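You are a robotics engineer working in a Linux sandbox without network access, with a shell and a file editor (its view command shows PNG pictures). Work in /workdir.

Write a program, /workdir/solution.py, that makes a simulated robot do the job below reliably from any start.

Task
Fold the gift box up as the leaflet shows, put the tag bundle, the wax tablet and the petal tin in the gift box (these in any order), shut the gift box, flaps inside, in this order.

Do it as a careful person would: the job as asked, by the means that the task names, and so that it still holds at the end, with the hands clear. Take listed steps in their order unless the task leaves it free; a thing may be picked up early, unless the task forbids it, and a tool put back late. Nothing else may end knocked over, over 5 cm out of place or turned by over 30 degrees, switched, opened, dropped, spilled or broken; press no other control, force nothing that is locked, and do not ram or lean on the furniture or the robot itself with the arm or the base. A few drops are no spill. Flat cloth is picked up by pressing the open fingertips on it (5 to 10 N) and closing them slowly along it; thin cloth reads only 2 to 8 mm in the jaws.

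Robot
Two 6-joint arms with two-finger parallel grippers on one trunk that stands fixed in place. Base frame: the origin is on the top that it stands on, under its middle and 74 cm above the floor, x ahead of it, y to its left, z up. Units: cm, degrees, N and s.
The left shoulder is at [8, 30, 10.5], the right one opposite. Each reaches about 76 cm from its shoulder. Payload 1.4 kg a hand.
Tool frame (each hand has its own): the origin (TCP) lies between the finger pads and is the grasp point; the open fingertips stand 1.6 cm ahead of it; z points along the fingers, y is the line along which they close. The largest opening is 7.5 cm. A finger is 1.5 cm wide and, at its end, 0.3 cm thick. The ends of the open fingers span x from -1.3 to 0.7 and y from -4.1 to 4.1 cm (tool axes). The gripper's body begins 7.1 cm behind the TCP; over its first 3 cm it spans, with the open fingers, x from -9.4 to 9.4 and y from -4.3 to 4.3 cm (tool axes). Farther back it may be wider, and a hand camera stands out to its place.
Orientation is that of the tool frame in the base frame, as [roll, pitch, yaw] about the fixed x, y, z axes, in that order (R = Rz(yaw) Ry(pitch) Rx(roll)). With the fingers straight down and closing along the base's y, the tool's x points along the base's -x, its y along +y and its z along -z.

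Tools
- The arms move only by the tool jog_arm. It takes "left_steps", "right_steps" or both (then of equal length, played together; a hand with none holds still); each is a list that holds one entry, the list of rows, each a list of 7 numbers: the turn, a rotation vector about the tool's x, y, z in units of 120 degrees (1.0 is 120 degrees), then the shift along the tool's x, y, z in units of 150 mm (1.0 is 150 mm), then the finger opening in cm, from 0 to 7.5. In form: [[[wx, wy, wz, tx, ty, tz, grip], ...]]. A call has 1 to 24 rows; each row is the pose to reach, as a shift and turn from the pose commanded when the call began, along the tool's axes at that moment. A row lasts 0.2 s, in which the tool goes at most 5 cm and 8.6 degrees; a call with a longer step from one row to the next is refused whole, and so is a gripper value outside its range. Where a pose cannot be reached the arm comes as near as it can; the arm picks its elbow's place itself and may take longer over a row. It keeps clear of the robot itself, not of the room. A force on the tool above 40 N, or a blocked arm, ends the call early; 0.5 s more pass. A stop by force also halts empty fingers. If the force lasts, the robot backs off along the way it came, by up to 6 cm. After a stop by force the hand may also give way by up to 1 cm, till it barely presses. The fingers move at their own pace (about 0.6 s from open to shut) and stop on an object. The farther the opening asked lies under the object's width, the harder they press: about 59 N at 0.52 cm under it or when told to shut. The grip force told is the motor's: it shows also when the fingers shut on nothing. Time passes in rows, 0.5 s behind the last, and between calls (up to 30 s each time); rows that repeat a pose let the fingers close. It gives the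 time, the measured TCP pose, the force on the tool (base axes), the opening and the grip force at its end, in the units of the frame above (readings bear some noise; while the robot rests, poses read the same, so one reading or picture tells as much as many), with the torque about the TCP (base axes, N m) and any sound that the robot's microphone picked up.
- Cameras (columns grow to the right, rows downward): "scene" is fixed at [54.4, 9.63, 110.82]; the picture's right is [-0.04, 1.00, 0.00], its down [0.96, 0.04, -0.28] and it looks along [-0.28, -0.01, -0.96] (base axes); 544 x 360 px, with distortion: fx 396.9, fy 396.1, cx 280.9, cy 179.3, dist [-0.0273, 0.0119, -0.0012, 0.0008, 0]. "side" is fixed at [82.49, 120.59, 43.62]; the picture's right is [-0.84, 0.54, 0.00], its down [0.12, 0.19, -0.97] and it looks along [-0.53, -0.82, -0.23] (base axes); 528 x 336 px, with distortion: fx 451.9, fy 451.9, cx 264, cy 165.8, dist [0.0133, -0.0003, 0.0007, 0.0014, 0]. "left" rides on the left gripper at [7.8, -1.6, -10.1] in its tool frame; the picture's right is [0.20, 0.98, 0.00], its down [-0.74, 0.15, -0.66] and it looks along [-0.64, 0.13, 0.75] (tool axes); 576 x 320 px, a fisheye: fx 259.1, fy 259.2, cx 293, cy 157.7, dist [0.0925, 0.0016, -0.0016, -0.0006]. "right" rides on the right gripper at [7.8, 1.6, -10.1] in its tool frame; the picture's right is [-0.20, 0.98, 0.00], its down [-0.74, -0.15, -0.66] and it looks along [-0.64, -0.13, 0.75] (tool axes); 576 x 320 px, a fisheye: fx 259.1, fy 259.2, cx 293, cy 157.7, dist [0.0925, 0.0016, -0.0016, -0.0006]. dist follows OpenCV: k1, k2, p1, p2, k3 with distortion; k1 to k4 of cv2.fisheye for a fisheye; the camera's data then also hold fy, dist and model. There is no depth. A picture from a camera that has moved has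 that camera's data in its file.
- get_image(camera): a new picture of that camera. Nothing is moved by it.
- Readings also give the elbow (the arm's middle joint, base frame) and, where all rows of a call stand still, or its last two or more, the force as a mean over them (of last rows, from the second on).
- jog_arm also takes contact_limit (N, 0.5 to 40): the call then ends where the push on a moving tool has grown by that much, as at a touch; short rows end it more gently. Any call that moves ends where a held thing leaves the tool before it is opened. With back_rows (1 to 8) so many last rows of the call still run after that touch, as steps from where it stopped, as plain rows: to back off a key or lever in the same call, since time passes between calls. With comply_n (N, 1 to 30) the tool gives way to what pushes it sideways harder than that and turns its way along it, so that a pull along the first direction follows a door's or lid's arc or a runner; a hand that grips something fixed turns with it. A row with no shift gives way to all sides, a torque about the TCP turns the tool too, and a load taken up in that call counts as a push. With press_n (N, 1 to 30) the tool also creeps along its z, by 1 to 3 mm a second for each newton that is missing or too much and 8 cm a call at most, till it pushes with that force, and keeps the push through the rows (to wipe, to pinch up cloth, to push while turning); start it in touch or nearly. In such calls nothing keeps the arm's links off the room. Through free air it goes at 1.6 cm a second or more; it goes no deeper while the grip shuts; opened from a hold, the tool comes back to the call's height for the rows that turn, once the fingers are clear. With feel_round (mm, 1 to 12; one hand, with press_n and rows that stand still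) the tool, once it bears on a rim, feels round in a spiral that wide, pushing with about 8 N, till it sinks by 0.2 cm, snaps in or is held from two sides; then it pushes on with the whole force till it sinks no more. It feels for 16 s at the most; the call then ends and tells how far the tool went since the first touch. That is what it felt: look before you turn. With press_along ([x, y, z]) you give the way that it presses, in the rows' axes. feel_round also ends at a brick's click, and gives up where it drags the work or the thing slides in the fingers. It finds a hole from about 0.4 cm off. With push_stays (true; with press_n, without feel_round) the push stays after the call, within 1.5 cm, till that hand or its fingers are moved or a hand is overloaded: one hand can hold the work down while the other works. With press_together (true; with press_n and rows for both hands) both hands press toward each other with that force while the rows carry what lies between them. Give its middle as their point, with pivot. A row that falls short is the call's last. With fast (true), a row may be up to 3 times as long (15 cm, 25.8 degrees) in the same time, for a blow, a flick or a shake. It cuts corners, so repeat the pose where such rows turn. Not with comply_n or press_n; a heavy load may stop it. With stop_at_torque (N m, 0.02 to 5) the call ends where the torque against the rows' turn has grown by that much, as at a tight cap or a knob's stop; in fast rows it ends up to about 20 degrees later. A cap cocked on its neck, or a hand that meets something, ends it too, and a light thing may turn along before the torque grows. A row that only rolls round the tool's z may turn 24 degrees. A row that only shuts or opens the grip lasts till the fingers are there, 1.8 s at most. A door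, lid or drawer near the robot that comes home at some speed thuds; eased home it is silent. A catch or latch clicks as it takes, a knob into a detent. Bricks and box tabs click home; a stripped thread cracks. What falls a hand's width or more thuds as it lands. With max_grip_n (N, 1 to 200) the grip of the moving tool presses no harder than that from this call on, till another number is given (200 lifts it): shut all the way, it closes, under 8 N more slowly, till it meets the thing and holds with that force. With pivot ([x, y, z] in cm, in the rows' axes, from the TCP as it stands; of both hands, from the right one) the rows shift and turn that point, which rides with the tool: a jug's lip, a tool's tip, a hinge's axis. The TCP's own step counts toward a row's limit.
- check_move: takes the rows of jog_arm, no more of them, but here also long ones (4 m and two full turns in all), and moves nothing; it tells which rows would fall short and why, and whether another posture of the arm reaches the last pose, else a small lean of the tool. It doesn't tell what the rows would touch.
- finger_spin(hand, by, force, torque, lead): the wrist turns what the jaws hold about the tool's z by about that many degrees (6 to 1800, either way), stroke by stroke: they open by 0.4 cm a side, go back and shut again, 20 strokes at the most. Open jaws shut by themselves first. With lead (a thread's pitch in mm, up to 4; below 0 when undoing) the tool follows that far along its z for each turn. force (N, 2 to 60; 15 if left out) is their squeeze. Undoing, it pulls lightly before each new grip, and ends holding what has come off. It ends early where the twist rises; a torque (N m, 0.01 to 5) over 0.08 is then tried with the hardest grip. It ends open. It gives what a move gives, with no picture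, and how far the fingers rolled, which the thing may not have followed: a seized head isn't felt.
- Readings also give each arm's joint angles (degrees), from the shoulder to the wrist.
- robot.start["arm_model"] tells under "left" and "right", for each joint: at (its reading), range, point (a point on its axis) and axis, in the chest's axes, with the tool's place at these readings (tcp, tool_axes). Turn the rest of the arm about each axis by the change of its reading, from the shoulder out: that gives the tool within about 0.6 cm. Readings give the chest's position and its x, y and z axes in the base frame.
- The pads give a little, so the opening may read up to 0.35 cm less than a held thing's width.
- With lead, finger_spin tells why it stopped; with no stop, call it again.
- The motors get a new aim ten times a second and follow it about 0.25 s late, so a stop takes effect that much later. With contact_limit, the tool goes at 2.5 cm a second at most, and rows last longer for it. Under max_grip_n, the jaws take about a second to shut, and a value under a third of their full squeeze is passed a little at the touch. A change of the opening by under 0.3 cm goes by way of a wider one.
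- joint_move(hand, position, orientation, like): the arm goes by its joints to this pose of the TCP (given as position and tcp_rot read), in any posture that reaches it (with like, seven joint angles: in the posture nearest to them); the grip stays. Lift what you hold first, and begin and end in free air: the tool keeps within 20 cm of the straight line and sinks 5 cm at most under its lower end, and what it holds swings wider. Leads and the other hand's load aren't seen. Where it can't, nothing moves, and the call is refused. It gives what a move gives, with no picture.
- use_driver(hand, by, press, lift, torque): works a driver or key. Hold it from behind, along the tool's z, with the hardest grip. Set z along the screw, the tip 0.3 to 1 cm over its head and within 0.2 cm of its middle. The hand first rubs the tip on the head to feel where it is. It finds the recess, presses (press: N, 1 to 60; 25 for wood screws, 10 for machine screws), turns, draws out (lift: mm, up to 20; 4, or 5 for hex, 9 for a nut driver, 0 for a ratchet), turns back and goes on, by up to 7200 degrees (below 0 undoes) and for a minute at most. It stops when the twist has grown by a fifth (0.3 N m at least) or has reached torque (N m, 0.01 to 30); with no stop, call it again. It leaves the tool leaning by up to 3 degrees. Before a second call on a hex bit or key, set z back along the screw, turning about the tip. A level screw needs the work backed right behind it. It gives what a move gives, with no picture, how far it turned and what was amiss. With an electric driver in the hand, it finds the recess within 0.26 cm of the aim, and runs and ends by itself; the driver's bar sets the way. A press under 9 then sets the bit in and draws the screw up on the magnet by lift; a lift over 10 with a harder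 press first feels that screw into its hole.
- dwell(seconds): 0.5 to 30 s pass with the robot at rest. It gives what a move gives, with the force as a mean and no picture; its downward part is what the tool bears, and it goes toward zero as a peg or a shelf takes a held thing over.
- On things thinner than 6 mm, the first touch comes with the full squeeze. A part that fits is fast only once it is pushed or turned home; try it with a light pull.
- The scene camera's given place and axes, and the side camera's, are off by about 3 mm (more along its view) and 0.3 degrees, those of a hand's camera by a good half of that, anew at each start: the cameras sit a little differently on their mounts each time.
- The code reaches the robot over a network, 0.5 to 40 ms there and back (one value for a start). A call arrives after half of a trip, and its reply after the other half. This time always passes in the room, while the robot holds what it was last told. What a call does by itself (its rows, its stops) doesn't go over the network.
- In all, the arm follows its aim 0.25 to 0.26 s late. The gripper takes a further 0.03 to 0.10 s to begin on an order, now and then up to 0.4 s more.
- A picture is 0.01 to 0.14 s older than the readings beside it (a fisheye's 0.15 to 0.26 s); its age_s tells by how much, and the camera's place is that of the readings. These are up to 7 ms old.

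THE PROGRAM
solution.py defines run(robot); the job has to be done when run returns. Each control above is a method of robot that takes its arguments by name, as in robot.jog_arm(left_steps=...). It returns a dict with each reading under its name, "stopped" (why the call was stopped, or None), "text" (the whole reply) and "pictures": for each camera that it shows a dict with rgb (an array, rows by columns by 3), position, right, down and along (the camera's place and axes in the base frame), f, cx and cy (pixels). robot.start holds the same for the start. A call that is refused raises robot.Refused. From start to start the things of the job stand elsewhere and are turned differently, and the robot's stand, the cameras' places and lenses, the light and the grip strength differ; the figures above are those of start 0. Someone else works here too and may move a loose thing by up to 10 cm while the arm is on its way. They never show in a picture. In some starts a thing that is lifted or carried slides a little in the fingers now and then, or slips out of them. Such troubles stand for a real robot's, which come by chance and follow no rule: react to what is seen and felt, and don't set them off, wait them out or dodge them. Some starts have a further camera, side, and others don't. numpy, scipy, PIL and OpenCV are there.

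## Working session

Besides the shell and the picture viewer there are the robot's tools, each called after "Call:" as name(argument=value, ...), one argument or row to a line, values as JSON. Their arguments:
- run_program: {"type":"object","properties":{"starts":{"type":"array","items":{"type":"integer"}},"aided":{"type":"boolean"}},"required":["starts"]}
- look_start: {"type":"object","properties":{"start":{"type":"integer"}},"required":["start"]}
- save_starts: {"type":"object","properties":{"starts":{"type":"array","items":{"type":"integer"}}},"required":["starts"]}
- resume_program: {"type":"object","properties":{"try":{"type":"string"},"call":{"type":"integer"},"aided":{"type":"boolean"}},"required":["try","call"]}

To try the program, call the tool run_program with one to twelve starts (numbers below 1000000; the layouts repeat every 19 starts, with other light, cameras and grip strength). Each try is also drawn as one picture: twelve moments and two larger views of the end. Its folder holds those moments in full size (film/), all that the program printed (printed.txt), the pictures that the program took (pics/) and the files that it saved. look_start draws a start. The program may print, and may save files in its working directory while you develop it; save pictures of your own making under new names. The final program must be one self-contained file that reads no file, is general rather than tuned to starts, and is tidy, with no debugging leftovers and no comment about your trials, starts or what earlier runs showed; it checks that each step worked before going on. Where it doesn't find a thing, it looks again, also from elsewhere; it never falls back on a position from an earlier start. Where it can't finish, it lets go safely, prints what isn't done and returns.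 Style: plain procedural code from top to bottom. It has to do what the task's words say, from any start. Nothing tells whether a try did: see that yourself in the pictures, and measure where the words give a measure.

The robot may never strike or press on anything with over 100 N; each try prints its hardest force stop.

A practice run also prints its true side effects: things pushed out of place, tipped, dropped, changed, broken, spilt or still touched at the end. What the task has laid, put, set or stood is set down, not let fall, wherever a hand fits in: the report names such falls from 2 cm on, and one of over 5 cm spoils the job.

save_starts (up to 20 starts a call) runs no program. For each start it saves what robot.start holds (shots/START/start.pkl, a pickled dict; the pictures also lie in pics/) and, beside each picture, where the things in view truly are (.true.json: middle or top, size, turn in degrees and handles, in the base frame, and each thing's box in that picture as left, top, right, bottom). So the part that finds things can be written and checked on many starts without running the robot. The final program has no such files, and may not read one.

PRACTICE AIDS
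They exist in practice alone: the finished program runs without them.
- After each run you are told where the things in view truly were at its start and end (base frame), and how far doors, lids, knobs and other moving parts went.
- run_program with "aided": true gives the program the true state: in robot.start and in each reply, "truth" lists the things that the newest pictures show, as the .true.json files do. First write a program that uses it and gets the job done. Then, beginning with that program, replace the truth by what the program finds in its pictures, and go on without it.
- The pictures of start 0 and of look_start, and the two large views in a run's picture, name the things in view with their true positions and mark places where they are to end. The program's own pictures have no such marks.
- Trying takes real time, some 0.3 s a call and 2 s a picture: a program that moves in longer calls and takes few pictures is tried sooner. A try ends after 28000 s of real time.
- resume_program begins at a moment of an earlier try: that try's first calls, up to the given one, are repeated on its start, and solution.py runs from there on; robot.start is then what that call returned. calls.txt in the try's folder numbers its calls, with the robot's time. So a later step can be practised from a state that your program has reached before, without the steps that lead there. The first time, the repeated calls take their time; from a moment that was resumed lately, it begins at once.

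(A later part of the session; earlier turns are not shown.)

```bash
cd /workdir && cat src/e_track.py src/g_job.py
```

```text
# ---------------------------------------------------------------- keeping track of the box

FOLDS = list(PANELS)[1:]


def fit_box(pictures, prior, spread, reaches):
    """Fit the box's pose and folds, and the slack in the joints at each hand's picture. Gives the uncertainty of the pose and folds."""
    by_hand = [picture for picture in pictures if picture["camera"] in HANDS]

    def adopt(x):
        WORLD.update(box=on_table(*x[:3]), folds=dict(zip(FOLDS, x[3:])))
        for picture, slack in zip(by_hand, x[len(prior):].reshape(-1, 6)):
            place_camera(picture, slack)

    slacks = np.ravel([picture["slack"] for picture in by_hand])
    return fit_outline(pictures, adopt, np.r_[box_values(), slacks], np.r_[prior, 0 * slacks], np.r_[spread, 0 * slacks + 0.5], reaches)[:len(prior)]


def box_values():
    return np.r_[WORLD["box"][:2, 3], yaw_of(WORLD["box"]), [WORLD["folds"][name] for name in FOLDS]]


def scan_folds(pictures, loose, guesses):
    """Find the angles of the loose folds that the pictures bear out best: from the guesses and the best of a coarse grid,
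    each fold is tried at all its angles, alone and with the one before it making up for it."""
    def merit(angles):
        WORLD["folds"] = {**WORLD["folds"], **dict(zip(loose, angles))}
        seen = [(agreement(picture)[0] @ [1, -0.4], overlap(picture)) for picture in pictures]
        return np.vdot(seen, [(1, 0.02) if picture["camera"] in HANDS else (2, 0.15) for picture in pictures]) - np.abs(angles - guesses[0]).sum() / 8

    moves = dict(zip(loose, np.eye(len(loose))))
    moves = [moves[name] - moves[PANELS[name][0]] for name in loose if PANELS[name][0] in loose] + list(moves.values())
    grid = [np.r_[pair, guesses[1][2:]] for pair in itertools.product(range(0, 101, 6), repeat=2) if 1 < len(loose) < 4]
    ends = []
    for best in guesses[:len(loose)] + sorted(grid, key=merit)[-2:]:
        for move in moves[::-1]:
            tries = [best + change * move for change in range(-120, 121, 3)]
            best = max([best] + [angles for angles in tries if np.abs((angles - 52) * move).max() < 60], key=merit)
        ends.append(best)
    merit(max(ends, key=merit))


def track_box(pictures, loose, before):
    """Find the box near where it is expected, with its loose folds at any angle. Gives the share of its outline that is seen where it should be."""
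    prior, guesses = box_values(), [np.array([folds[name] for name in loose], float) for folds in (WORLD["folds"], before)]
    spread = np.r_[0.5, 0.5, 2, [30 if name in loose else 0.7 + 1.8 * (WORLD["folds"][name] > 8) for name in FOLDS]]
    for picture in pictures:
        place_camera(picture)
    fit_box(pictures, prior, spread, (24, 16, 10, 6))
    if loose:
        scan_folds(pictures, loose, guesses)
    fit_box(pictures, prior, spread, (10, 7, 5, 3, 3))
    seen, expected = sum(agreement(picture)[1] * (1 if picture["camera"] in HANDS else 3) for picture in pictures)
    return seen / max(expected, 150)


# ---------------------------------------------------------------- finding the things

def oval(x, y, a, b):
    return [x, y] + turn(UP, np.arange(0, 360, 15))[:, :2, 0] * [a, b]


# What the things look like from above: patches of colour, the whole top first.
LOOKS = {"tag bundle": [((215, 200, 172), mirrored([(4, 2.4), (-4, 2.4)])), ((130, 52, 70), mirrored([(-1.85, 2.4), (-2.8, 2.4)])),
                        ((100, 55, 125), oval(1.85, 0.05, 1.15, 1.1)), ((190, 140, 55), oval(1.85, 0.05, 0.45, 0.45)),
                        ((70, 80, 40), oval(0.3, 0.55, 0.5, 0.25))],
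         "wax tablet": [((220, 172, 68), mirrored([(3.1, 1.9), (-3.1, 1.9)])), ((65, 80, 30), mirrored([(2.4, 0), (-1.6, 0.8), (-2.6, 0.5)]))],
         "petal tin": [((215, 212, 205), oval(0, 0, 2.3, 2.3)), ((240, 230, 210), oval(0, 0, 1.9, 1.9)), ((200, 60, 80), oval(0.7, 0, 0.85, 0.85)),
                       ((175, 160, 145), oval(-0.75, 0, 0.2, 1.4))]}
TABLE_COLOUR, CARD_COLOUR = (185, 170, 142), (45, 85, 55)


def tints(rgb):
    """Two tints and the fine detail of an image, none of which changes much with the light."""
    red, green, blue = np.moveaxis(np.log(cv2.GaussianBlur(rgb, (0, 0), 1.3) + 8), 2, 0)
    fine, coarse = (cv2.GaussianBlur(np.log(rgb.sum(2) + 24), (0, 0), size) for size in (0.8, 2.5))
    return np.dstack([red - green, blue - green, 0.1 * np.tanh((fine - coarse) / 0.08)])


def likeness(name, ground, yaw):
    """A thing from above at four pixels a cm, and a mask of it with a little of the ground."""
    image, mask = np.full((176, 176, 3), ground, np.float32), np.zeros((176, 176), np.float32)
    for colour, outline in LOOKS[name]:
        corners = [np.int32(np.round(16 * np.array(outline) @ turn(UP, -yaw)[:2, :2] + 87.5))]
        cv2.fillPoly(image, corners, colour)
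        cv2.polylines(cv2.fillPoly(mask, corners, 1), corners, True, 1, 20)
    image, mask = (cv2.resize(each, (44, 44), interpolation=cv2.INTER_AREA) for each in (image, mask))
    return tints(image), np.uint8(mask > 0.5)


def match_thing(picture, name, middle, radius):
    """The best match for a thing's top near a place, on the table and not on another thing: its score, up to 1, and the thing's pose."""
    frame, grid = shifted([*middle, THINGS[name][2]]), np.arange(-radius - 5.375, radius + 5.4, 0.25)
    above = tints(from_above(picture, picture["smooth"], frame, grid, grid))
    above += np.random.default_rng(0).normal(0, 0.02, above.shape)
    places = middle + np.stack(np.meshgrid(grid[:-43], grid[:-43]), -1) + 5.375
    allowed = np.abs((places - WORLD["table"][:2, 3]) @ WORLD["table"][:2, 0] + 21) < 25
    for other in set(WORLD["things"]) - {name}:
        allowed &= np.linalg.norm(places - WORLD["things"][other][:2, 3], axis=2) > 3.5

    def match(ground, yaw):
        image, mask = likeness(name, ground, yaw)
        scores = np.where(allowed, cv2.matchTemplate(above, image, cv2.TM_CCOEFF_NORMED, mask=mask), 0)
        return scores.max(), ground, yaw, *places.reshape(-1, 2)[scores.argmax()]

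    _, ground, yaw, *_ = max(match(ground, yaw) for ground in (TABLE_COLOUR, CARD_COLOUR) for yaw in range(0, 360, 15))
    score, _, yaw, x, y = max(match(ground, yaw + change) for change in range(-10, 11, 2))
    return score, on_table(x, y, yaw)


def find_thing(pictures, name, radius):
    """Note where a thing is, if one of the pictures shows it within so many cm of where it should be."""
    middle, best = WORLD["things"].get(name, shifted([15, 0, 0]))[:2, 3], (0.6, None)
    for picture in pictures:
        if best[0] < 0.75:
            best = max(best, match_thing(picture, name, middle, radius), key=lambda match: match[0])
    if best[1] is not None:
        WORLD["things"] = {**WORLD["things"], name: best[1]}
    return best[1] is not None


def observe(pictures, loose, before):
    """Update the box and the things from pictures, the scene's last. `loose` names what may have changed. False if any of it isn't made out."""
    if "box" in loose:
        search_box(pictures, (-40, -20, 0, 20, 40))
    box, folds, bent = WORLD["box"], WORLD["folds"], [name for name in loose if name in FOLDS]
    share = track_box(pictures, bent, before)
    for names, enough in ((bent, 0.85), (FOLDS, 0.7)):
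        if share < enough:
            print("   search", "%.2f" % share)  # DEV
            kept = (share + 0.04, WORLD["box"], WORLD["folds"])
            WORLD.update(box=box, folds=folds)
            search_box(pictures, range(-80, 81, 20))
            share, WORLD["box"], WORLD["folds"] = max(kept, (track_box(pictures, names, before), WORLD["box"], WORLD["folds"]), key=lambda fit: fit[0])
    found = [name for name in THINGS if (name in loose or not is_inside(name)) and find_thing(pictures[(name in loose) - 1:], name, 13)]
    checked(pictures, loose, box, folds, before, share)  # DEV
    return share > 0.7 and all(name in found or find_thing(pictures[::-1], name, 65) for name in loose if name in THINGS)


# ---------------------------------------------------------------- steps
# A step has the ways to make it, notes what it is expected to bring about, and tells whether it is made.

SLOTS = {"tag bundle": (-0.2, 5.0, 0), "wax tablet": (-0.2, -5.5, 0), "petal tin": (-0.2, -0.5, 90)}


def folding(label, result, least, ways, *arguments, handy=2.8):
    """A fold is made once the angles named in its expected result add up to `least`."""
    return {"label": label, "ways": lambda: ways(*arguments), "loose": list(result), "handy": handy,
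            "expect": lambda: WORLD.update(folds={**WORLD["folds"], **result}),
            "made": lambda: sum(WORLD["folds"][name] for name in result) >= least}


def shifting(goal):
    ways = ways_to_carry if TRAY[-1]["made"]() else ways_to_drag
    return {"label": "move the box within reach", "ways": lambda: ways(goal), "expect": lambda: move_box(goal), "loose": ["box"],
            "made": lambda: is_near(WORLD["box"], {"pose": goal})}


def putting(name, label, goals, made):
    def expect():
        WORLD["things"] = {**WORLD["things"], name: goals()[0][1]}

    return {"label": label, "ways": lambda: ways_to_put(name, goals()), "expect": expect, "loose": [name], "made": made, "handy": 3.0}


def packing(name):
    return putting(name, "put the %s in" % name, lambda: [(0, WORLD["box"] @ shifted(CARD * UP) @ on_table(*SLOTS[name]))],
                   lambda: is_inside(name))


def parking(name, ground):
    return putting(name, "move the %s aside" % name, lambda: free_spots(name, ground),
                   lambda: is_inside(name) or distance_from(ground, name) > 2)


TRAY = [folding("raise a side", {("side", s): 83}, 68, ways_to_raise_side, s) for s in (1, -1)] \
    + [folding("turn an ear in", {(ear, s): 81}, 62, ways_to_turn_ear, (ear, s)) for s in (1, -1) for ear in ("front ear", "back ear")] \
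    + [folding("raise the front wall", {"front": 52, "top": 1}, 38, ways_to_raise_front),
       folding("crease the front wall's top", {"top": 47, "inner": 6}, 36, ways_to_crease_top),
       folding("lock the inner wall", {"front": 89, "top": 78, "inner": 101}, 255, ways_to_roll_wall)]
BACK = [folding("raise the back wall", {"back": 48, "lid": 0}, 30, ways_to_raise_back)]
LID = [folding("turn a wing in", {("wing", s): 84}, 74, ways_to_turn_wing, s) for s in (1, -1)] \
    + [folding("turn the flap in", {"flap": 70}, 48, ways_to_turn_flap)]
PACK = [packing(name) for name in SLOTS]
SHUT = [folding("shut the lid", {"back": 87, "lid": 93}, 174, ways_to_shut, handy=1.5)]


def is_inside(name):
    x, y, _ = apply(inverse(WORLD["box"]), WORLD["things"][name][:3, 3])
    return abs(x) < FRONT and abs(y) < FLANK


def move_box(box):
    """Note that the box, and what is in it, now stands there."""
    change = box @ inverse(WORLD["box"])
    WORLD["things"] = {name: change @ T if is_inside(name) else T for name, T in WORLD["things"].items()}
    WORLD["box"] = box


def set_bounds():
    """The room behind, right and left that is known to be free: what the robot and the things take up, and sides where the floor is seen."""
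    balls = np.vstack([arm_balls(hand, ARM[hand]["home"], WIDE) + [0, 0, 0, 1.5] for hand in HANDS]
                      + [[*ARM[hand]["points"][0], 9] for hand in HANDS] + [[*T[:3, 3], 9] for T in WORLD["things"].values()] + [[0, 0, 0, 7]])
    ahead, aside, _ = apply(inverse(WORLD["table"]), balls[:, :3]).T
    WORLD["bounds"] = ((ahead - balls[:, 3]).min(), (aside - balls[:, 3]).min() - 50 * WORLD["open"][-1],
                       (aside + balls[:, 3]).max() + 50 * WORLD["open"][1])


def distance_from(ground, name):
    """How far a thing lies from points on the table."""
    return cdist(ground, apply(WORLD["things"][name], filling(name)[:, :3])[:, :2]).min() - 1


def free_spots(name, ground):
    """Places for a thing, with their costs: surely on the table, in easy reach, and clear of that ground and of all else."""
    spots, bases = [], [ARM[hand]["points"][0][:2] for hand in HANDS]
    taken = np.array([[0, 0]] + [T[:2, 3] for other, T in WORLD["things"].items() if other != name])
    known = apply(inverse(WORLD["table"]), [[*place, 0] for place in [*bases, *taken, WORLD["things"][name][:2, 3]]])
    for base, radius, azimuth in itertools.product(bases, (18, 24, 31, 38), range(-105, 106, 15)):
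        spot = on_table(*base, azimuth) @ on_table(radius, 0, 0)
        ahead, aside, _ = apply(inverse(WORLD["table"]), spot[:3, 3])
        clearance, crowd, way = (cdist(points, [spot[:2, 3]]).min() for points in (ground, taken, [WORLD["things"][name][:2, 3]]))
        if known[:, 0].min() < ahead < -6.5 and known[:, 1].min() - 1 < aside < known[:, 1].max() + 1 and clearance > 7.5 and crowd > 10:
            spots.append((way / 60 + 8 / min(clearance, 18), spot))
    return sorted(spots, key=lambda spot: spot[0])[:8]


def stands_at_edge():
    """Poses of the blank with its front over the table's edge, the handiest first."""
    middle = apply(inverse(WORLD["table"]), [18, 0, 0])[1]
    return [WORLD["table"] @ shifted([-2, middle + aside, 0]) for aside in (1.5, 0, -1.5, 4, -4, 7, -7, 11, -11)]


def stands_on_table():
    """Poses of the tray on the table that it can be taken to without touching the mast, the handiest first."""
    points = np.vstack(list(box_points(np.eye(4), WORLD["folds"]).values()))
    wide = 1 if WORLD["open"][1] or not WORLD["open"][-1] else -1
    for s, (x, y), yaw in itertools.product((wide, -wide), ((22, -4), (22, 3), (25, 0), (20, -8), (20, 8), (28, -6)), (-85, -120, 0, -40)):
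        box = on_table(x, y * s, yaw * s)
        beyond = apply(inverse(WORLD["table"]) @ box, GRIDS["floor"])[:, 0].max()
        if beyond < 2 and min(gap(carried(T, np.c_[points, 0 * points[:, 0]]), MAST) for T in on_the_way(box, 6)[1:]) > 0.5:
            yield box


def plan(step):
    return cheapest(choose(options) for options in step["ways"]())


def swept_ground(goal):
    """The points of the table that the box passes low over on its way to a goal."""
    points = np.vstack(list(box_points(np.eye(4), WORLD["folds"]).values()))
    return np.vstack([apply(box, points[points[:, 2] < 6])[:, :2] for box in on_the_way(goal, 8)])


def rehearse(box, steps):
    """What the steps would cost with the box standing there: more for things that must give way, and for steps that can't be made."""
    real, ground = {key: WORLD[key] for key in ("box", "folds", "things")}, swept_ground(box)
    spots = {name: free_spots(name, ground) for name in THINGS if not parking(name, ground)["made"]()}
    if not all(spots.values()):
        return np.inf
    WORLD["things"] = {**WORLD["things"], **{name: spots[name][0][1] for name in spots}}
    move_box(box)
    costs = []
    for step in steps:
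        cost = plan(step)[0]
        if cost >= IMPOSSIBLE:
            break
        costs.append(cost / step["handy"])
        step["expect"]()
    WORLD.update(real)
    if costs: print("   rehearse", box[:2, 3], "%.0f" % yaw_of(box), np.round(costs, 1))  # DEV
    return 2.2 * max(costs) + len(spots) / 2 + 3 * (1 - len(costs) / len(steps)) ** 0.5 if costs else np.inf


def relocate(stands, steps):
    """Take the box to the stand that suits the steps best, after moving aside what lies in its way."""
    cost, goal = cheapest((rehearse(box, steps), box) for box in stands())
    return cost < np.inf and make([parking(name, swept_ground(goal)) for name in THINGS]) and attempt(shifting(goal))


# ---------------------------------------------------------------- carrying steps out

def retire():
    """Both hands go to where they wait, the higher one first."""
    return all([reach(hand, rest_stop(hand)) for hand in sorted(HANDS, key=lambda hand: -aimed(hand)[2, 3])])


def back_out(hand):
    """Stop pushing, let go and draw the fingers back."""
    T, width = aimed(hand), WORLD["readings"][hand + "_width"]
    grip = min(WIDE, width + 1.5 * (width > ARM[hand]["grip"] + 0.08))
    follow({hand: [stop(T, ARM[hand]["grip"]), stop(T, grip)]}, rest=2)
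    for way in (-6 * T[:3, 2], 6 * UP, -3 * T[:3, 2], 3 * UP):
        if follow({hand: [stop(shifted(way) @ T, grip, step=1.0)]}):
            break


def shut_lid(paths):
    """Plough the lid over, tuck its flap in till it is seen to be behind the front wall, and only then press the lid home."""
    behind, ahead = paths

    def run_rows(rows):
        return work({behind: lid_path(paths[behind][0]["stance"], rows), ahead: front_path(paths[ahead][0]["stance"], rows)})

    going = work({hand: path[:4 + len(PLOUGHING)] for hand, path in paths.items()})
    for _ in range(3):
        if going and run_rows(TUCKING):
            WORLD["folds"] = {**WORLD["folds"], "back": 90, "lid": 88, "flap": 88}
            observe([look(ahead), look(behind)], ["lid", "flap"])
            if WORLD["folds"]["lid"] > 80 and WORLD["folds"]["flap"] > 75:
                return run_rows(PRESSING)
        going = going and run_rows(LIFTING)
    return False


def perform(paths):
    """Run the working hand's path, while the other waits, holds the box down, or runs its own in step."""
    worker, helper = paths
    if len(paths[helper]) == len(paths[worker]):
        return shut_lid(paths) if "stance" in paths[worker][0] else work(paths)
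    if len(paths[helper]) == 1:
        return work({worker: paths[worker]}, max_grip_n=25 if "thing" in paths[worker][0] else 200)
    return follow({helper: paths[helper]}) and work({worker: paths[worker]}, max_grip_n=200) and follow({helper: paths[helper][-2::-1]})


def attempt(step, limit=IMPOSSIBLE):
    """Bring the hands to a step, look again from there, run it, and look at what came of it. False if there is no way to do it."""
    for approach in range(5):
        cost, paths = plan(step)
        if approach != 1: show(step["label"], cost, paths)  # DEV
        if cost >= limit:
            retire()
            return False
        if approach and all(is_near(aimed(hand), path[0]) for hand, path in paths.items()):
            break
        if retire() and all(reach(hand, paths[hand][0]) for hand in reversed(paths)):
            observe([look(hand) for hand in paths if len(paths[hand]) > 1])
    else:
        return False
    if not perform(paths):
        print("   FAILED")  # DEV
        for hand in paths:
            if len(paths[hand]) > 1:
                back_out(hand)
    pictures = [look(hand) for hand in paths if len(paths[hand]) > 1]
    retire()
    step["expect"]()
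    observe(pictures + [look("scene")], step["loose"])
    tell("after " + step["label"], full=True)  # DEV
    for hand in paths:
        ARM[hand]["failed"] = [] if step["made"]() else [*ARM[hand]["failed"], inverse(WORLD["box"]) @ paths[hand][0]["pose"]]
    return True


def make(steps, stands=None):
    """Make the steps in their order, each till it is seen to be made. Where the hands can't get at one, the box goes to another stand."""
    tries = [0] * len(steps)
    while True:
        due = [k for k, step in enumerate(steps) if not step["made"]()]
        if not due:
            return True
        step, tries[due[0]] = steps[due[0]], tries[due[0]] + 1
        choosy = stands and tries[due[0]] == 1
        if tries[due[0]] > 4 or not (attempt(step, step["handy"] if choosy else IMPOSSIBLE)
                                     or stands and relocate(stands, [steps[k] for k in due]) or choosy):
            print("Not done: could not %s." % step["label"])
            return False


# ---------------------------------------------------------------- the job

def views(hand, target, count):
    """Stops with ample room from which a hand's camera sees the target, in postures as unlike each other as can be."""
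    chance, shape = np.random.default_rng(0), box_shape()
    R, distances = Rotation.from_quat(chance.normal(size=(4000, 4))).as_matrix(), chance.uniform(20, 38, 4000)
    sights = np.outer(distances, [-0.35, 0, 0.94]) + ARM[hand]["mount"][:3, 3]
    tools = pose(R, target + chance.normal(0, [3, 3, 0], (4000, 3)) - np.einsum("nij,nj->ni", R, sights))
    good = (room(hand, joints_for(hand, tools)) > 12) & (tools[:, 2, 3] > 9) & (tools[:, 2, 2] < -0.5)
    options = [(distance / 100, [stop(T, WIDE, shape=shape)]) for distance, T in zip(distances[good], tools[good])]
    stops = [path[0] for cost, path in shortlist(hand, options, 8 * count) if cost < 1.5]
    postures, chosen = np.array([joints_for(hand, point["pose"]) * [1, 1, 1, 1, 1, 0.6] for point in stops]), [0] * bool(stops)
    while len(chosen) < min(count, len(stops)):
        chosen.append(cdist(postures, postures[chosen]).min(1).argmax())
    return [stops[k] for k in sorted(chosen, key=lambda k: postures[k, 5])]


def calibrate():
    """Look at the flat blank from all round with both hands, to learn where the hands truly are."""
    pictures, extra = [look("scene")], []
    for hand in HANDS:
        for point in views(hand, apply(WORLD["box"], [-3, 0, 0]), 6):
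            if reach(hand, point):
                pictures.append(look(hand))
        extra.append(look("scene"))
        retire()
    x, sd, good = fit_calibration(pictures)
    print("cal", len(pictures), good, x[:9], x[15:24])  # DEV
    return True


def survey(robot):
    """Find the blank, the table's edge and the things."""
    WORLD.update(robot=robot, readings=dict(robot.start), slip={"scene": np.zeros(6), "side": np.zeros(6)},
                 folds={name: 0.0 for name in PANELS}, things={})
    for hand in HANDS:
        set_up_arm(hand, robot.start)
    scene = develop(robot.start["pictures"]["scene"], "scene")
    WORLD["box"] = on_table(*search_blank(scene)[0])
    WORLD["table"], WORLD["open"] = find_table(scene)
    set_bounds()
    retire()
    calibrate()
    find_things()
    set_bounds()
    return True
```

```bash
cd /workdir && cat src/d_plan.py
```

```text
# ---------------------------------------------------------------- keeping clear

EASY, IMPOSSIBLE = 2.2, 10.0  # costs of plans

# Balls (x, y, z, radius) that fill a finger (y from its pad outward) and the rest of a hand, in the tool's frame.
FINGER = np.array([[-0.1, 0.2, 1.1, 0.5], [-0.6, 0.3, -0.2, 0.8], [-0.5, 0.5, -1.8, 1.0], [-2.2, 0.5, -1.9, 1.0],
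                   [-0.8, 1.0, -4.2, 1.4], [-3.6, 0.9, -3.8, 1.3], [-6.0, 0.7, -5.1, 1.3], [-8.5, 0.5, -5.9, 1.2],
                   [-1.0, 0.6, -6.3, 1.6]])
PALM = np.array([[-0.6, -3, -8, 1.5], [-0.6, 3, -8, 1.5], [-0.6, 0, -8, 1.5], [-8, -3, -8, 1.5], [-8, 3, -8, 1.5],
                 [-8, 0, -8.3, 1.8], [-4.4, -3, -8, 1.5], [-4.4, 3, -8, 1.5], [-4.4, 0, -10.5, 3], [-4.4, 0, -13.5, 3],
                 [-4.4, 0, -16.7, 3.6], [1, 0, -11.3, 0.9], [3.2, 0, -11.3, 1.1], [5.5, 0, -11.3, 1.3]])
MAST = np.array([[0, 0, 1.5, 4.4], [0, 0, 6, 3]] + [[-0.243 * z, 0, 8 + z, 1.8] for z in range(2, 50, 3)])
# Balls that fill the shoulder, upper arm, forearm and wrist in the square posture, from the arm's foot.
LINKS = [np.array([[x, 0, z, radius] for x, z, radius in balls]) for balls in (
    [(0, 3, 4), (2, 10.5, 4.3)], [(2, z, 3.4) for z in (16, 21, 26, 31)],
    [(2, 37, 4.5), (3, 42.5, 5.4), (7, 43, 4), (11, 43, 3.5), (15, 43, 3.5), (19, 43, 3.5), (23, 43, 4), (26.5, 43, 4.3)],
    [(30.5, 38, 3.6), (30.5, 35.5, 3.3), (33.8, 35.5, 3.7)])]


def carried(T, balls):
    centres = apply(T, balls[..., :3])
    return np.concatenate([centres, np.broadcast_to(balls[..., 3:], centres.shape[:-1] + (1,))], -1)


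def hand_balls(hand, grip):
    """The fingers' balls, from the tips back and in pairs, then the rest of the hand's."""
    fingers = np.stack([FINGER, FINGER * [1, -1, 1, 1]], 1).reshape(-1, 4)
    shut = np.vstack([fingers, PALM, [8.3, -1.6 * SIDE[hand], -10.8, 1.7]])
    outward = np.zeros_like(shut)
    outward[:len(fingers), 1] = np.sign(fingers[:, 1]) / 2
    return shut + np.multiply.outer(grip, outward)


def arm_balls(hand, q, grip, truly=True):
    """Balls that fill the hand and then the arm, where they truly are or where the motors think they are."""
    links, foot = link_motions(hand, q + truly * unseen(hand, q)), np.r_[ARM[hand]["points"][0, :2], 0, 0]
    balls = np.concatenate([carried(links[-1] @ ARM[hand]["tool"], hand_balls(hand, grip))]
                           + [carried(T, own + foot) for T, own in zip(links, LINKS)], -2)
    return balls + truly * np.r_[ARM[hand]["shift"], 0]


HAND = 2 * len(FINGER) + len(PALM) + 1


def gap(a, b):
    """The least distance between two sets of balls."""
    a, b = np.reshape(a, (-1, 4)), np.reshape(b, (-1, 4))
    return (cdist(a[:, :3], b[:, :3]) - a[:, 3:] - b[:, 3]).min(initial=99.0)


def plates():
    """Balls that fill the plates that the arms stand on."""
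    return [[*(ARM[hand]["points"][0][:2] + [0, y]), -4.5, 5.5] for hand in HANDS for y in (-7.5, -4, 4, 7.5)]


def self_gap(hand, q, grip):
    balls = arm_balls(hand, np.atleast_2d(q), grip, False)
    own = np.linalg.norm(balls[:, :HAND, None, :3] - balls[:, None, HAND:HAND + 11, :3], axis=3)
    return min(gap(balls, MAST), gap(balls[:, :HAND], plates()), (own - balls[:, :HAND, None, 3] - balls[:, None, HAND:HAND + 11, 3]).min())


def box_points(box, folds):
    """Points all over the card, panel by panel."""
    poses = panel_poses(folds)
    return {name: apply(box @ poses[name], GRIDS[name]) for name in PANELS}


def box_shape(changes=None, touched=(), box=None):
    """The box, with some folds changed, as an obstacle: all of it for a hand, less the touched panels for its fingers."""
    points = box_points(WORLD["box"] if box is None else box, {**WORLD["folds"], **(changes or {})})
    untouched = [points[name] for name in points if name not in touched]
    return cKDTree(np.vstack(list(points.values()))), np.vstack(untouched + [-99 * UP])


def swept(folds, touched=()):
    """The shape that the box sweeps on its way through folds."""
    shapes = [box_shape(each, touched) for each in folds]
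    return cKDTree(np.unique(np.vstack([tree.data for tree, _ in shapes]), axis=0)), np.unique(np.vstack([rest for _, rest in shapes]), axis=0)


def finger_gap(T, grip, points):
    x, y, z = apply(inverse(T), points).T
    y = np.abs(y) - grip / 2
    thickness = np.minimum(0.76 - 0.29 * z, 2.2)
    slope = 0.75 * (z - np.interp(x, [-9.4, -6, -4, -2, -0.7, 0.7], [-5, -3.9, -2.4, 0, 1.6, 3.4]))
    return np.max([-y, y - thickness, x - 0.6, -9.4 - x, z - 1.6, -7.1 - z, slope], axis=0).min()


def filling(name):
    """Balls that fill a thing, in its own frame."""
    length, width, height = THINGS[name]
    spots = [(x, y) for x in np.linspace(-1, 1, 5) * (length / 2 - 0.9) for y in np.linspace(-1, 1, 3) * (width / 2 - 0.9)]
    return np.array([[x, y, height - 0.9, 1.0] for x, y in spots if length > width or np.hypot(x, y) < width / 2 - 0.6])


def thing_balls(but=()):
    return np.vstack([plates()] + [carried(T, filling(name)) for name, T in WORLD["things"].items() if name not in but])


def box_gap(shape, balls):
    return min(9, (shape[0].query(balls[:, :3], distance_upper_bound=9)[0] - balls[:, 3]).min())


def margins(hand, path, qs):
    """How much room a path leaves to each kind of obstacle, in units of what is just comfortable; the quick checks come first."""
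    grip, thing = np.array([point["grip"] for point in path]), path[0].get("thing")
    yield "joints", min(room(hand, qs).min() - 2, 100 - np.abs(np.diff(qs, axis=0)).max(initial=0)) / 8
    balls = arm_balls(hand, qs, grip)
    ahead, aside, height = np.moveaxis(apply(inverse(WORLD["table"]), balls[..., :3]), -1, 0)
    yield "table", (np.maximum(ahead, height) - balls[..., 3])[:, 4:HAND].min() / 0.7
    behind, right, left = WORLD["bounds"]
    yield "walls", (np.min([ahead + height / 2 - behind, aside - right, left - aside], axis=0) - balls[..., 3]).min()
    told = qs + lag_for(hand, qs, [point["push"] for point in path])
    yield "lag", room(hand, told).min() / 2
    yield "itself", (self_gap(hand, told, grip) - 1.3) / 1.5
    yield "things", gap(balls[:, :HAND], thing_balls([thing])) / 0.8
    shaped = [(point, own[len(FINGER) * 2:]) for point, own in zip(path, balls) if "shape" in point]
    yield "palm", min([box_gap(point["shape"], own) for point, own in shaped] + [9])
    yield "fingers", min([finger_gap(point["pose"], point["grip"], point["shape"][1]) for point, _ in shaped] + [9]) / 0.4
    loads = [(point["shape"], own, carried(point["load"], filling(thing))) for point, own in shaped if "load" in point]
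    yield "load", min([min(box_gap(shape, load), gap(load, [*MAST, own[len(PALM) + 1]]) / 4) for shape, own, load in loads] + [9]) / 0.3


def strain(margin):
    return np.exp(-max(margin, -3)) + (IMPOSSIBLE + 2) * (margin < 0)


def path_joints(hand, path):
    return joints_for(hand, np.array([point["pose"] for point in path]))


def is_near(T, point):
    D = T - point["pose"]
    return np.linalg.norm(D[:3, 3]) < 2.5 and np.linalg.norm(D[:3, :3]) < 0.25


def shortlist(hand, options, count):
    """The best few of the possible (cost, path) options, with what they cost once their lack of room is counted.
    One that begins where the hand is counts as cheaper, and one like a try that has failed as dearer."""
    best, marks = [], [(-1, aimed(hand))] + [(0.5, WORLD["box"] @ T) for T in ARM[hand]["failed"]]
    options = [(cost + sum(more for more, T in marks if len(path) > 1 and is_near(T, path[0])), path) for cost, path in options]
    for cost, path in sorted(options, key=lambda option: option[0]):
        limit = best[-1][0] if len(best) == count else IMPOSSIBLE
        if cost > limit:
            break
        for _, margin in margins(hand, path, path_joints(hand, path)):
            cost += strain(margin)
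            if cost > limit:
                break
        else:
            best = sorted(best + [(cost, path)], key=lambda option: option[0])[:count]
    return best


def both_ways(hand, path):
    """An arm's balls at each stop of a path: where they truly are, and where the motors are told to be."""
    qs, grip = path_joints(hand, path), np.array([point["grip"] for point in path])
    return np.array([arm_balls(hand, qs, grip), arm_balls(hand, qs + lag_for(hand, qs, [point["push"] for point in path]), grip, False)])


def arms_gap(first, second):
    """The least gap between two arms; paths of the same length are run side by side."""
    if first.shape == second.shape:
        return min(gap(a, b) for a, b in zip(np.concatenate(first), np.concatenate(second)))
    return min(gap(a, b) for a, b in zip(first, second))


def choose(options):
    """The pair of paths, one of each hand's options, that leaves most room, and its cost."""
    lists, best = [], (np.inf, None)
    for hand, count in zip(options, (24, 150)):
        lists.append([(cost, path, both_ways(hand, path)) for cost, path in shortlist(hand, options[hand], count)])
        if not lists[-1]:
            return best
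    for first, second in sorted(itertools.product(*lists), key=lambda pair: pair[0][0] + pair[1][0]):
        if first[0] + second[0] > best[0] - 0.1:
            break
        cost = first[0] + second[0] + strain((arms_gap(first[2], second[2]) - 1) / 2)
        if cost < best[0]:
            best = (cost, dict(zip(options, (first[1], second[1]))))
    return best


def cheapest(plans):
    """The first easy one of the (cost, plan) pairs, or else the best."""
    best = (np.inf, None)
    for count, plan in enumerate(plans):
        best = min(best, plan, key=lambda option: option[0])
        if best[0] < min(EASY + 0.15 * count, IMPOSSIBLE):
            break
    return best


def reach(hand, goal):
    """Swing a hand through free air to a stop, by the shortest way found that keeps clear."""
    first, last, grip = ARM[hand]["aim"], joints_for(hand, goal["pose"]), max(goal["grip"], ARM[hand]["grip"])
    if np.abs(first - last).max() < 0.5 and goal["grip"] == ARM[hand]["grip"]:
        return True
    other, shape, chance = both_ways(OTHER[hand], [here(OTHER[hand])]), box_shape(), np.random.default_rng(0)

    def leeway(qs):
        path = [stop(T, grip, shape=shape) for T in true_pose(hand, qs)]
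        for name, margin in margins(hand, path, qs):
            yield margin / {"joints": 1, "walls": 1, "fingers": 4}.get(name, 2)
        yield (arms_gap(both_ways(hand, path), other) - 1) / 2

    def cost_of(way, limit):
        way = [first, *way]
        qs = np.vstack([np.linspace(a, b, 2 + int(np.abs((b - a) * [1, 1, 1, 0.7, 0.6, 0.4]).max() / 4)) for a, b in zip(way, way[1:])])
        cost = len(qs) / 80
        for margin, allowance in zip(leeway(qs), allowances):
            cost += strain(margin + allowance)
            if cost > limit:
                break
        return cost

    allowances = [max(0, 0.1 - min(ends)) for ends in zip(leeway(first[None]), leeway(last[None]))]
    raised = [[joints_for(hand, shifted(height * UP) @ true_pose(hand, q)) for q in (first, last)] for height in (5, 10, 16)]
    ways = [[last]] + [way + [last] for a, b in raised for way in ([a], [b], [a, b], [a, ARM[hand]["home"], b])]
    ways += [[(first + last) / 2 + chance.normal([0, -5, -15, 0, 0, 0], [20, 12, 15, 20, 15, 25]), last] for _ in range(200)]
    best = (np.inf, None)
    for count, way in enumerate(ways):
        best = min(best, (cost_of(way, best[0]), way), key=lambda option: option[0])
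        if best[0] < min(1.5 + count / 12, IMPOSSIBLE):
            break
    if best[0] > 4: print("   reach", hand, "%.1f" % best[0])  # DEV
    if not swing(hand, best[1], goal["grip"]):
        return False
    miss = between(chain(hand, last)[0], read_pose(hand))
    if np.linalg.norm(miss[:3]) > 0.8 or np.linalg.norm(miss[3:]) > 2:
        print("   resync", hand, miss)  # DEV
        ARM[hand]["told"] = ARM[hand]["told"] @ nudge(miss)
        return follow({hand: [goal]}, rest=1)
    return True
```

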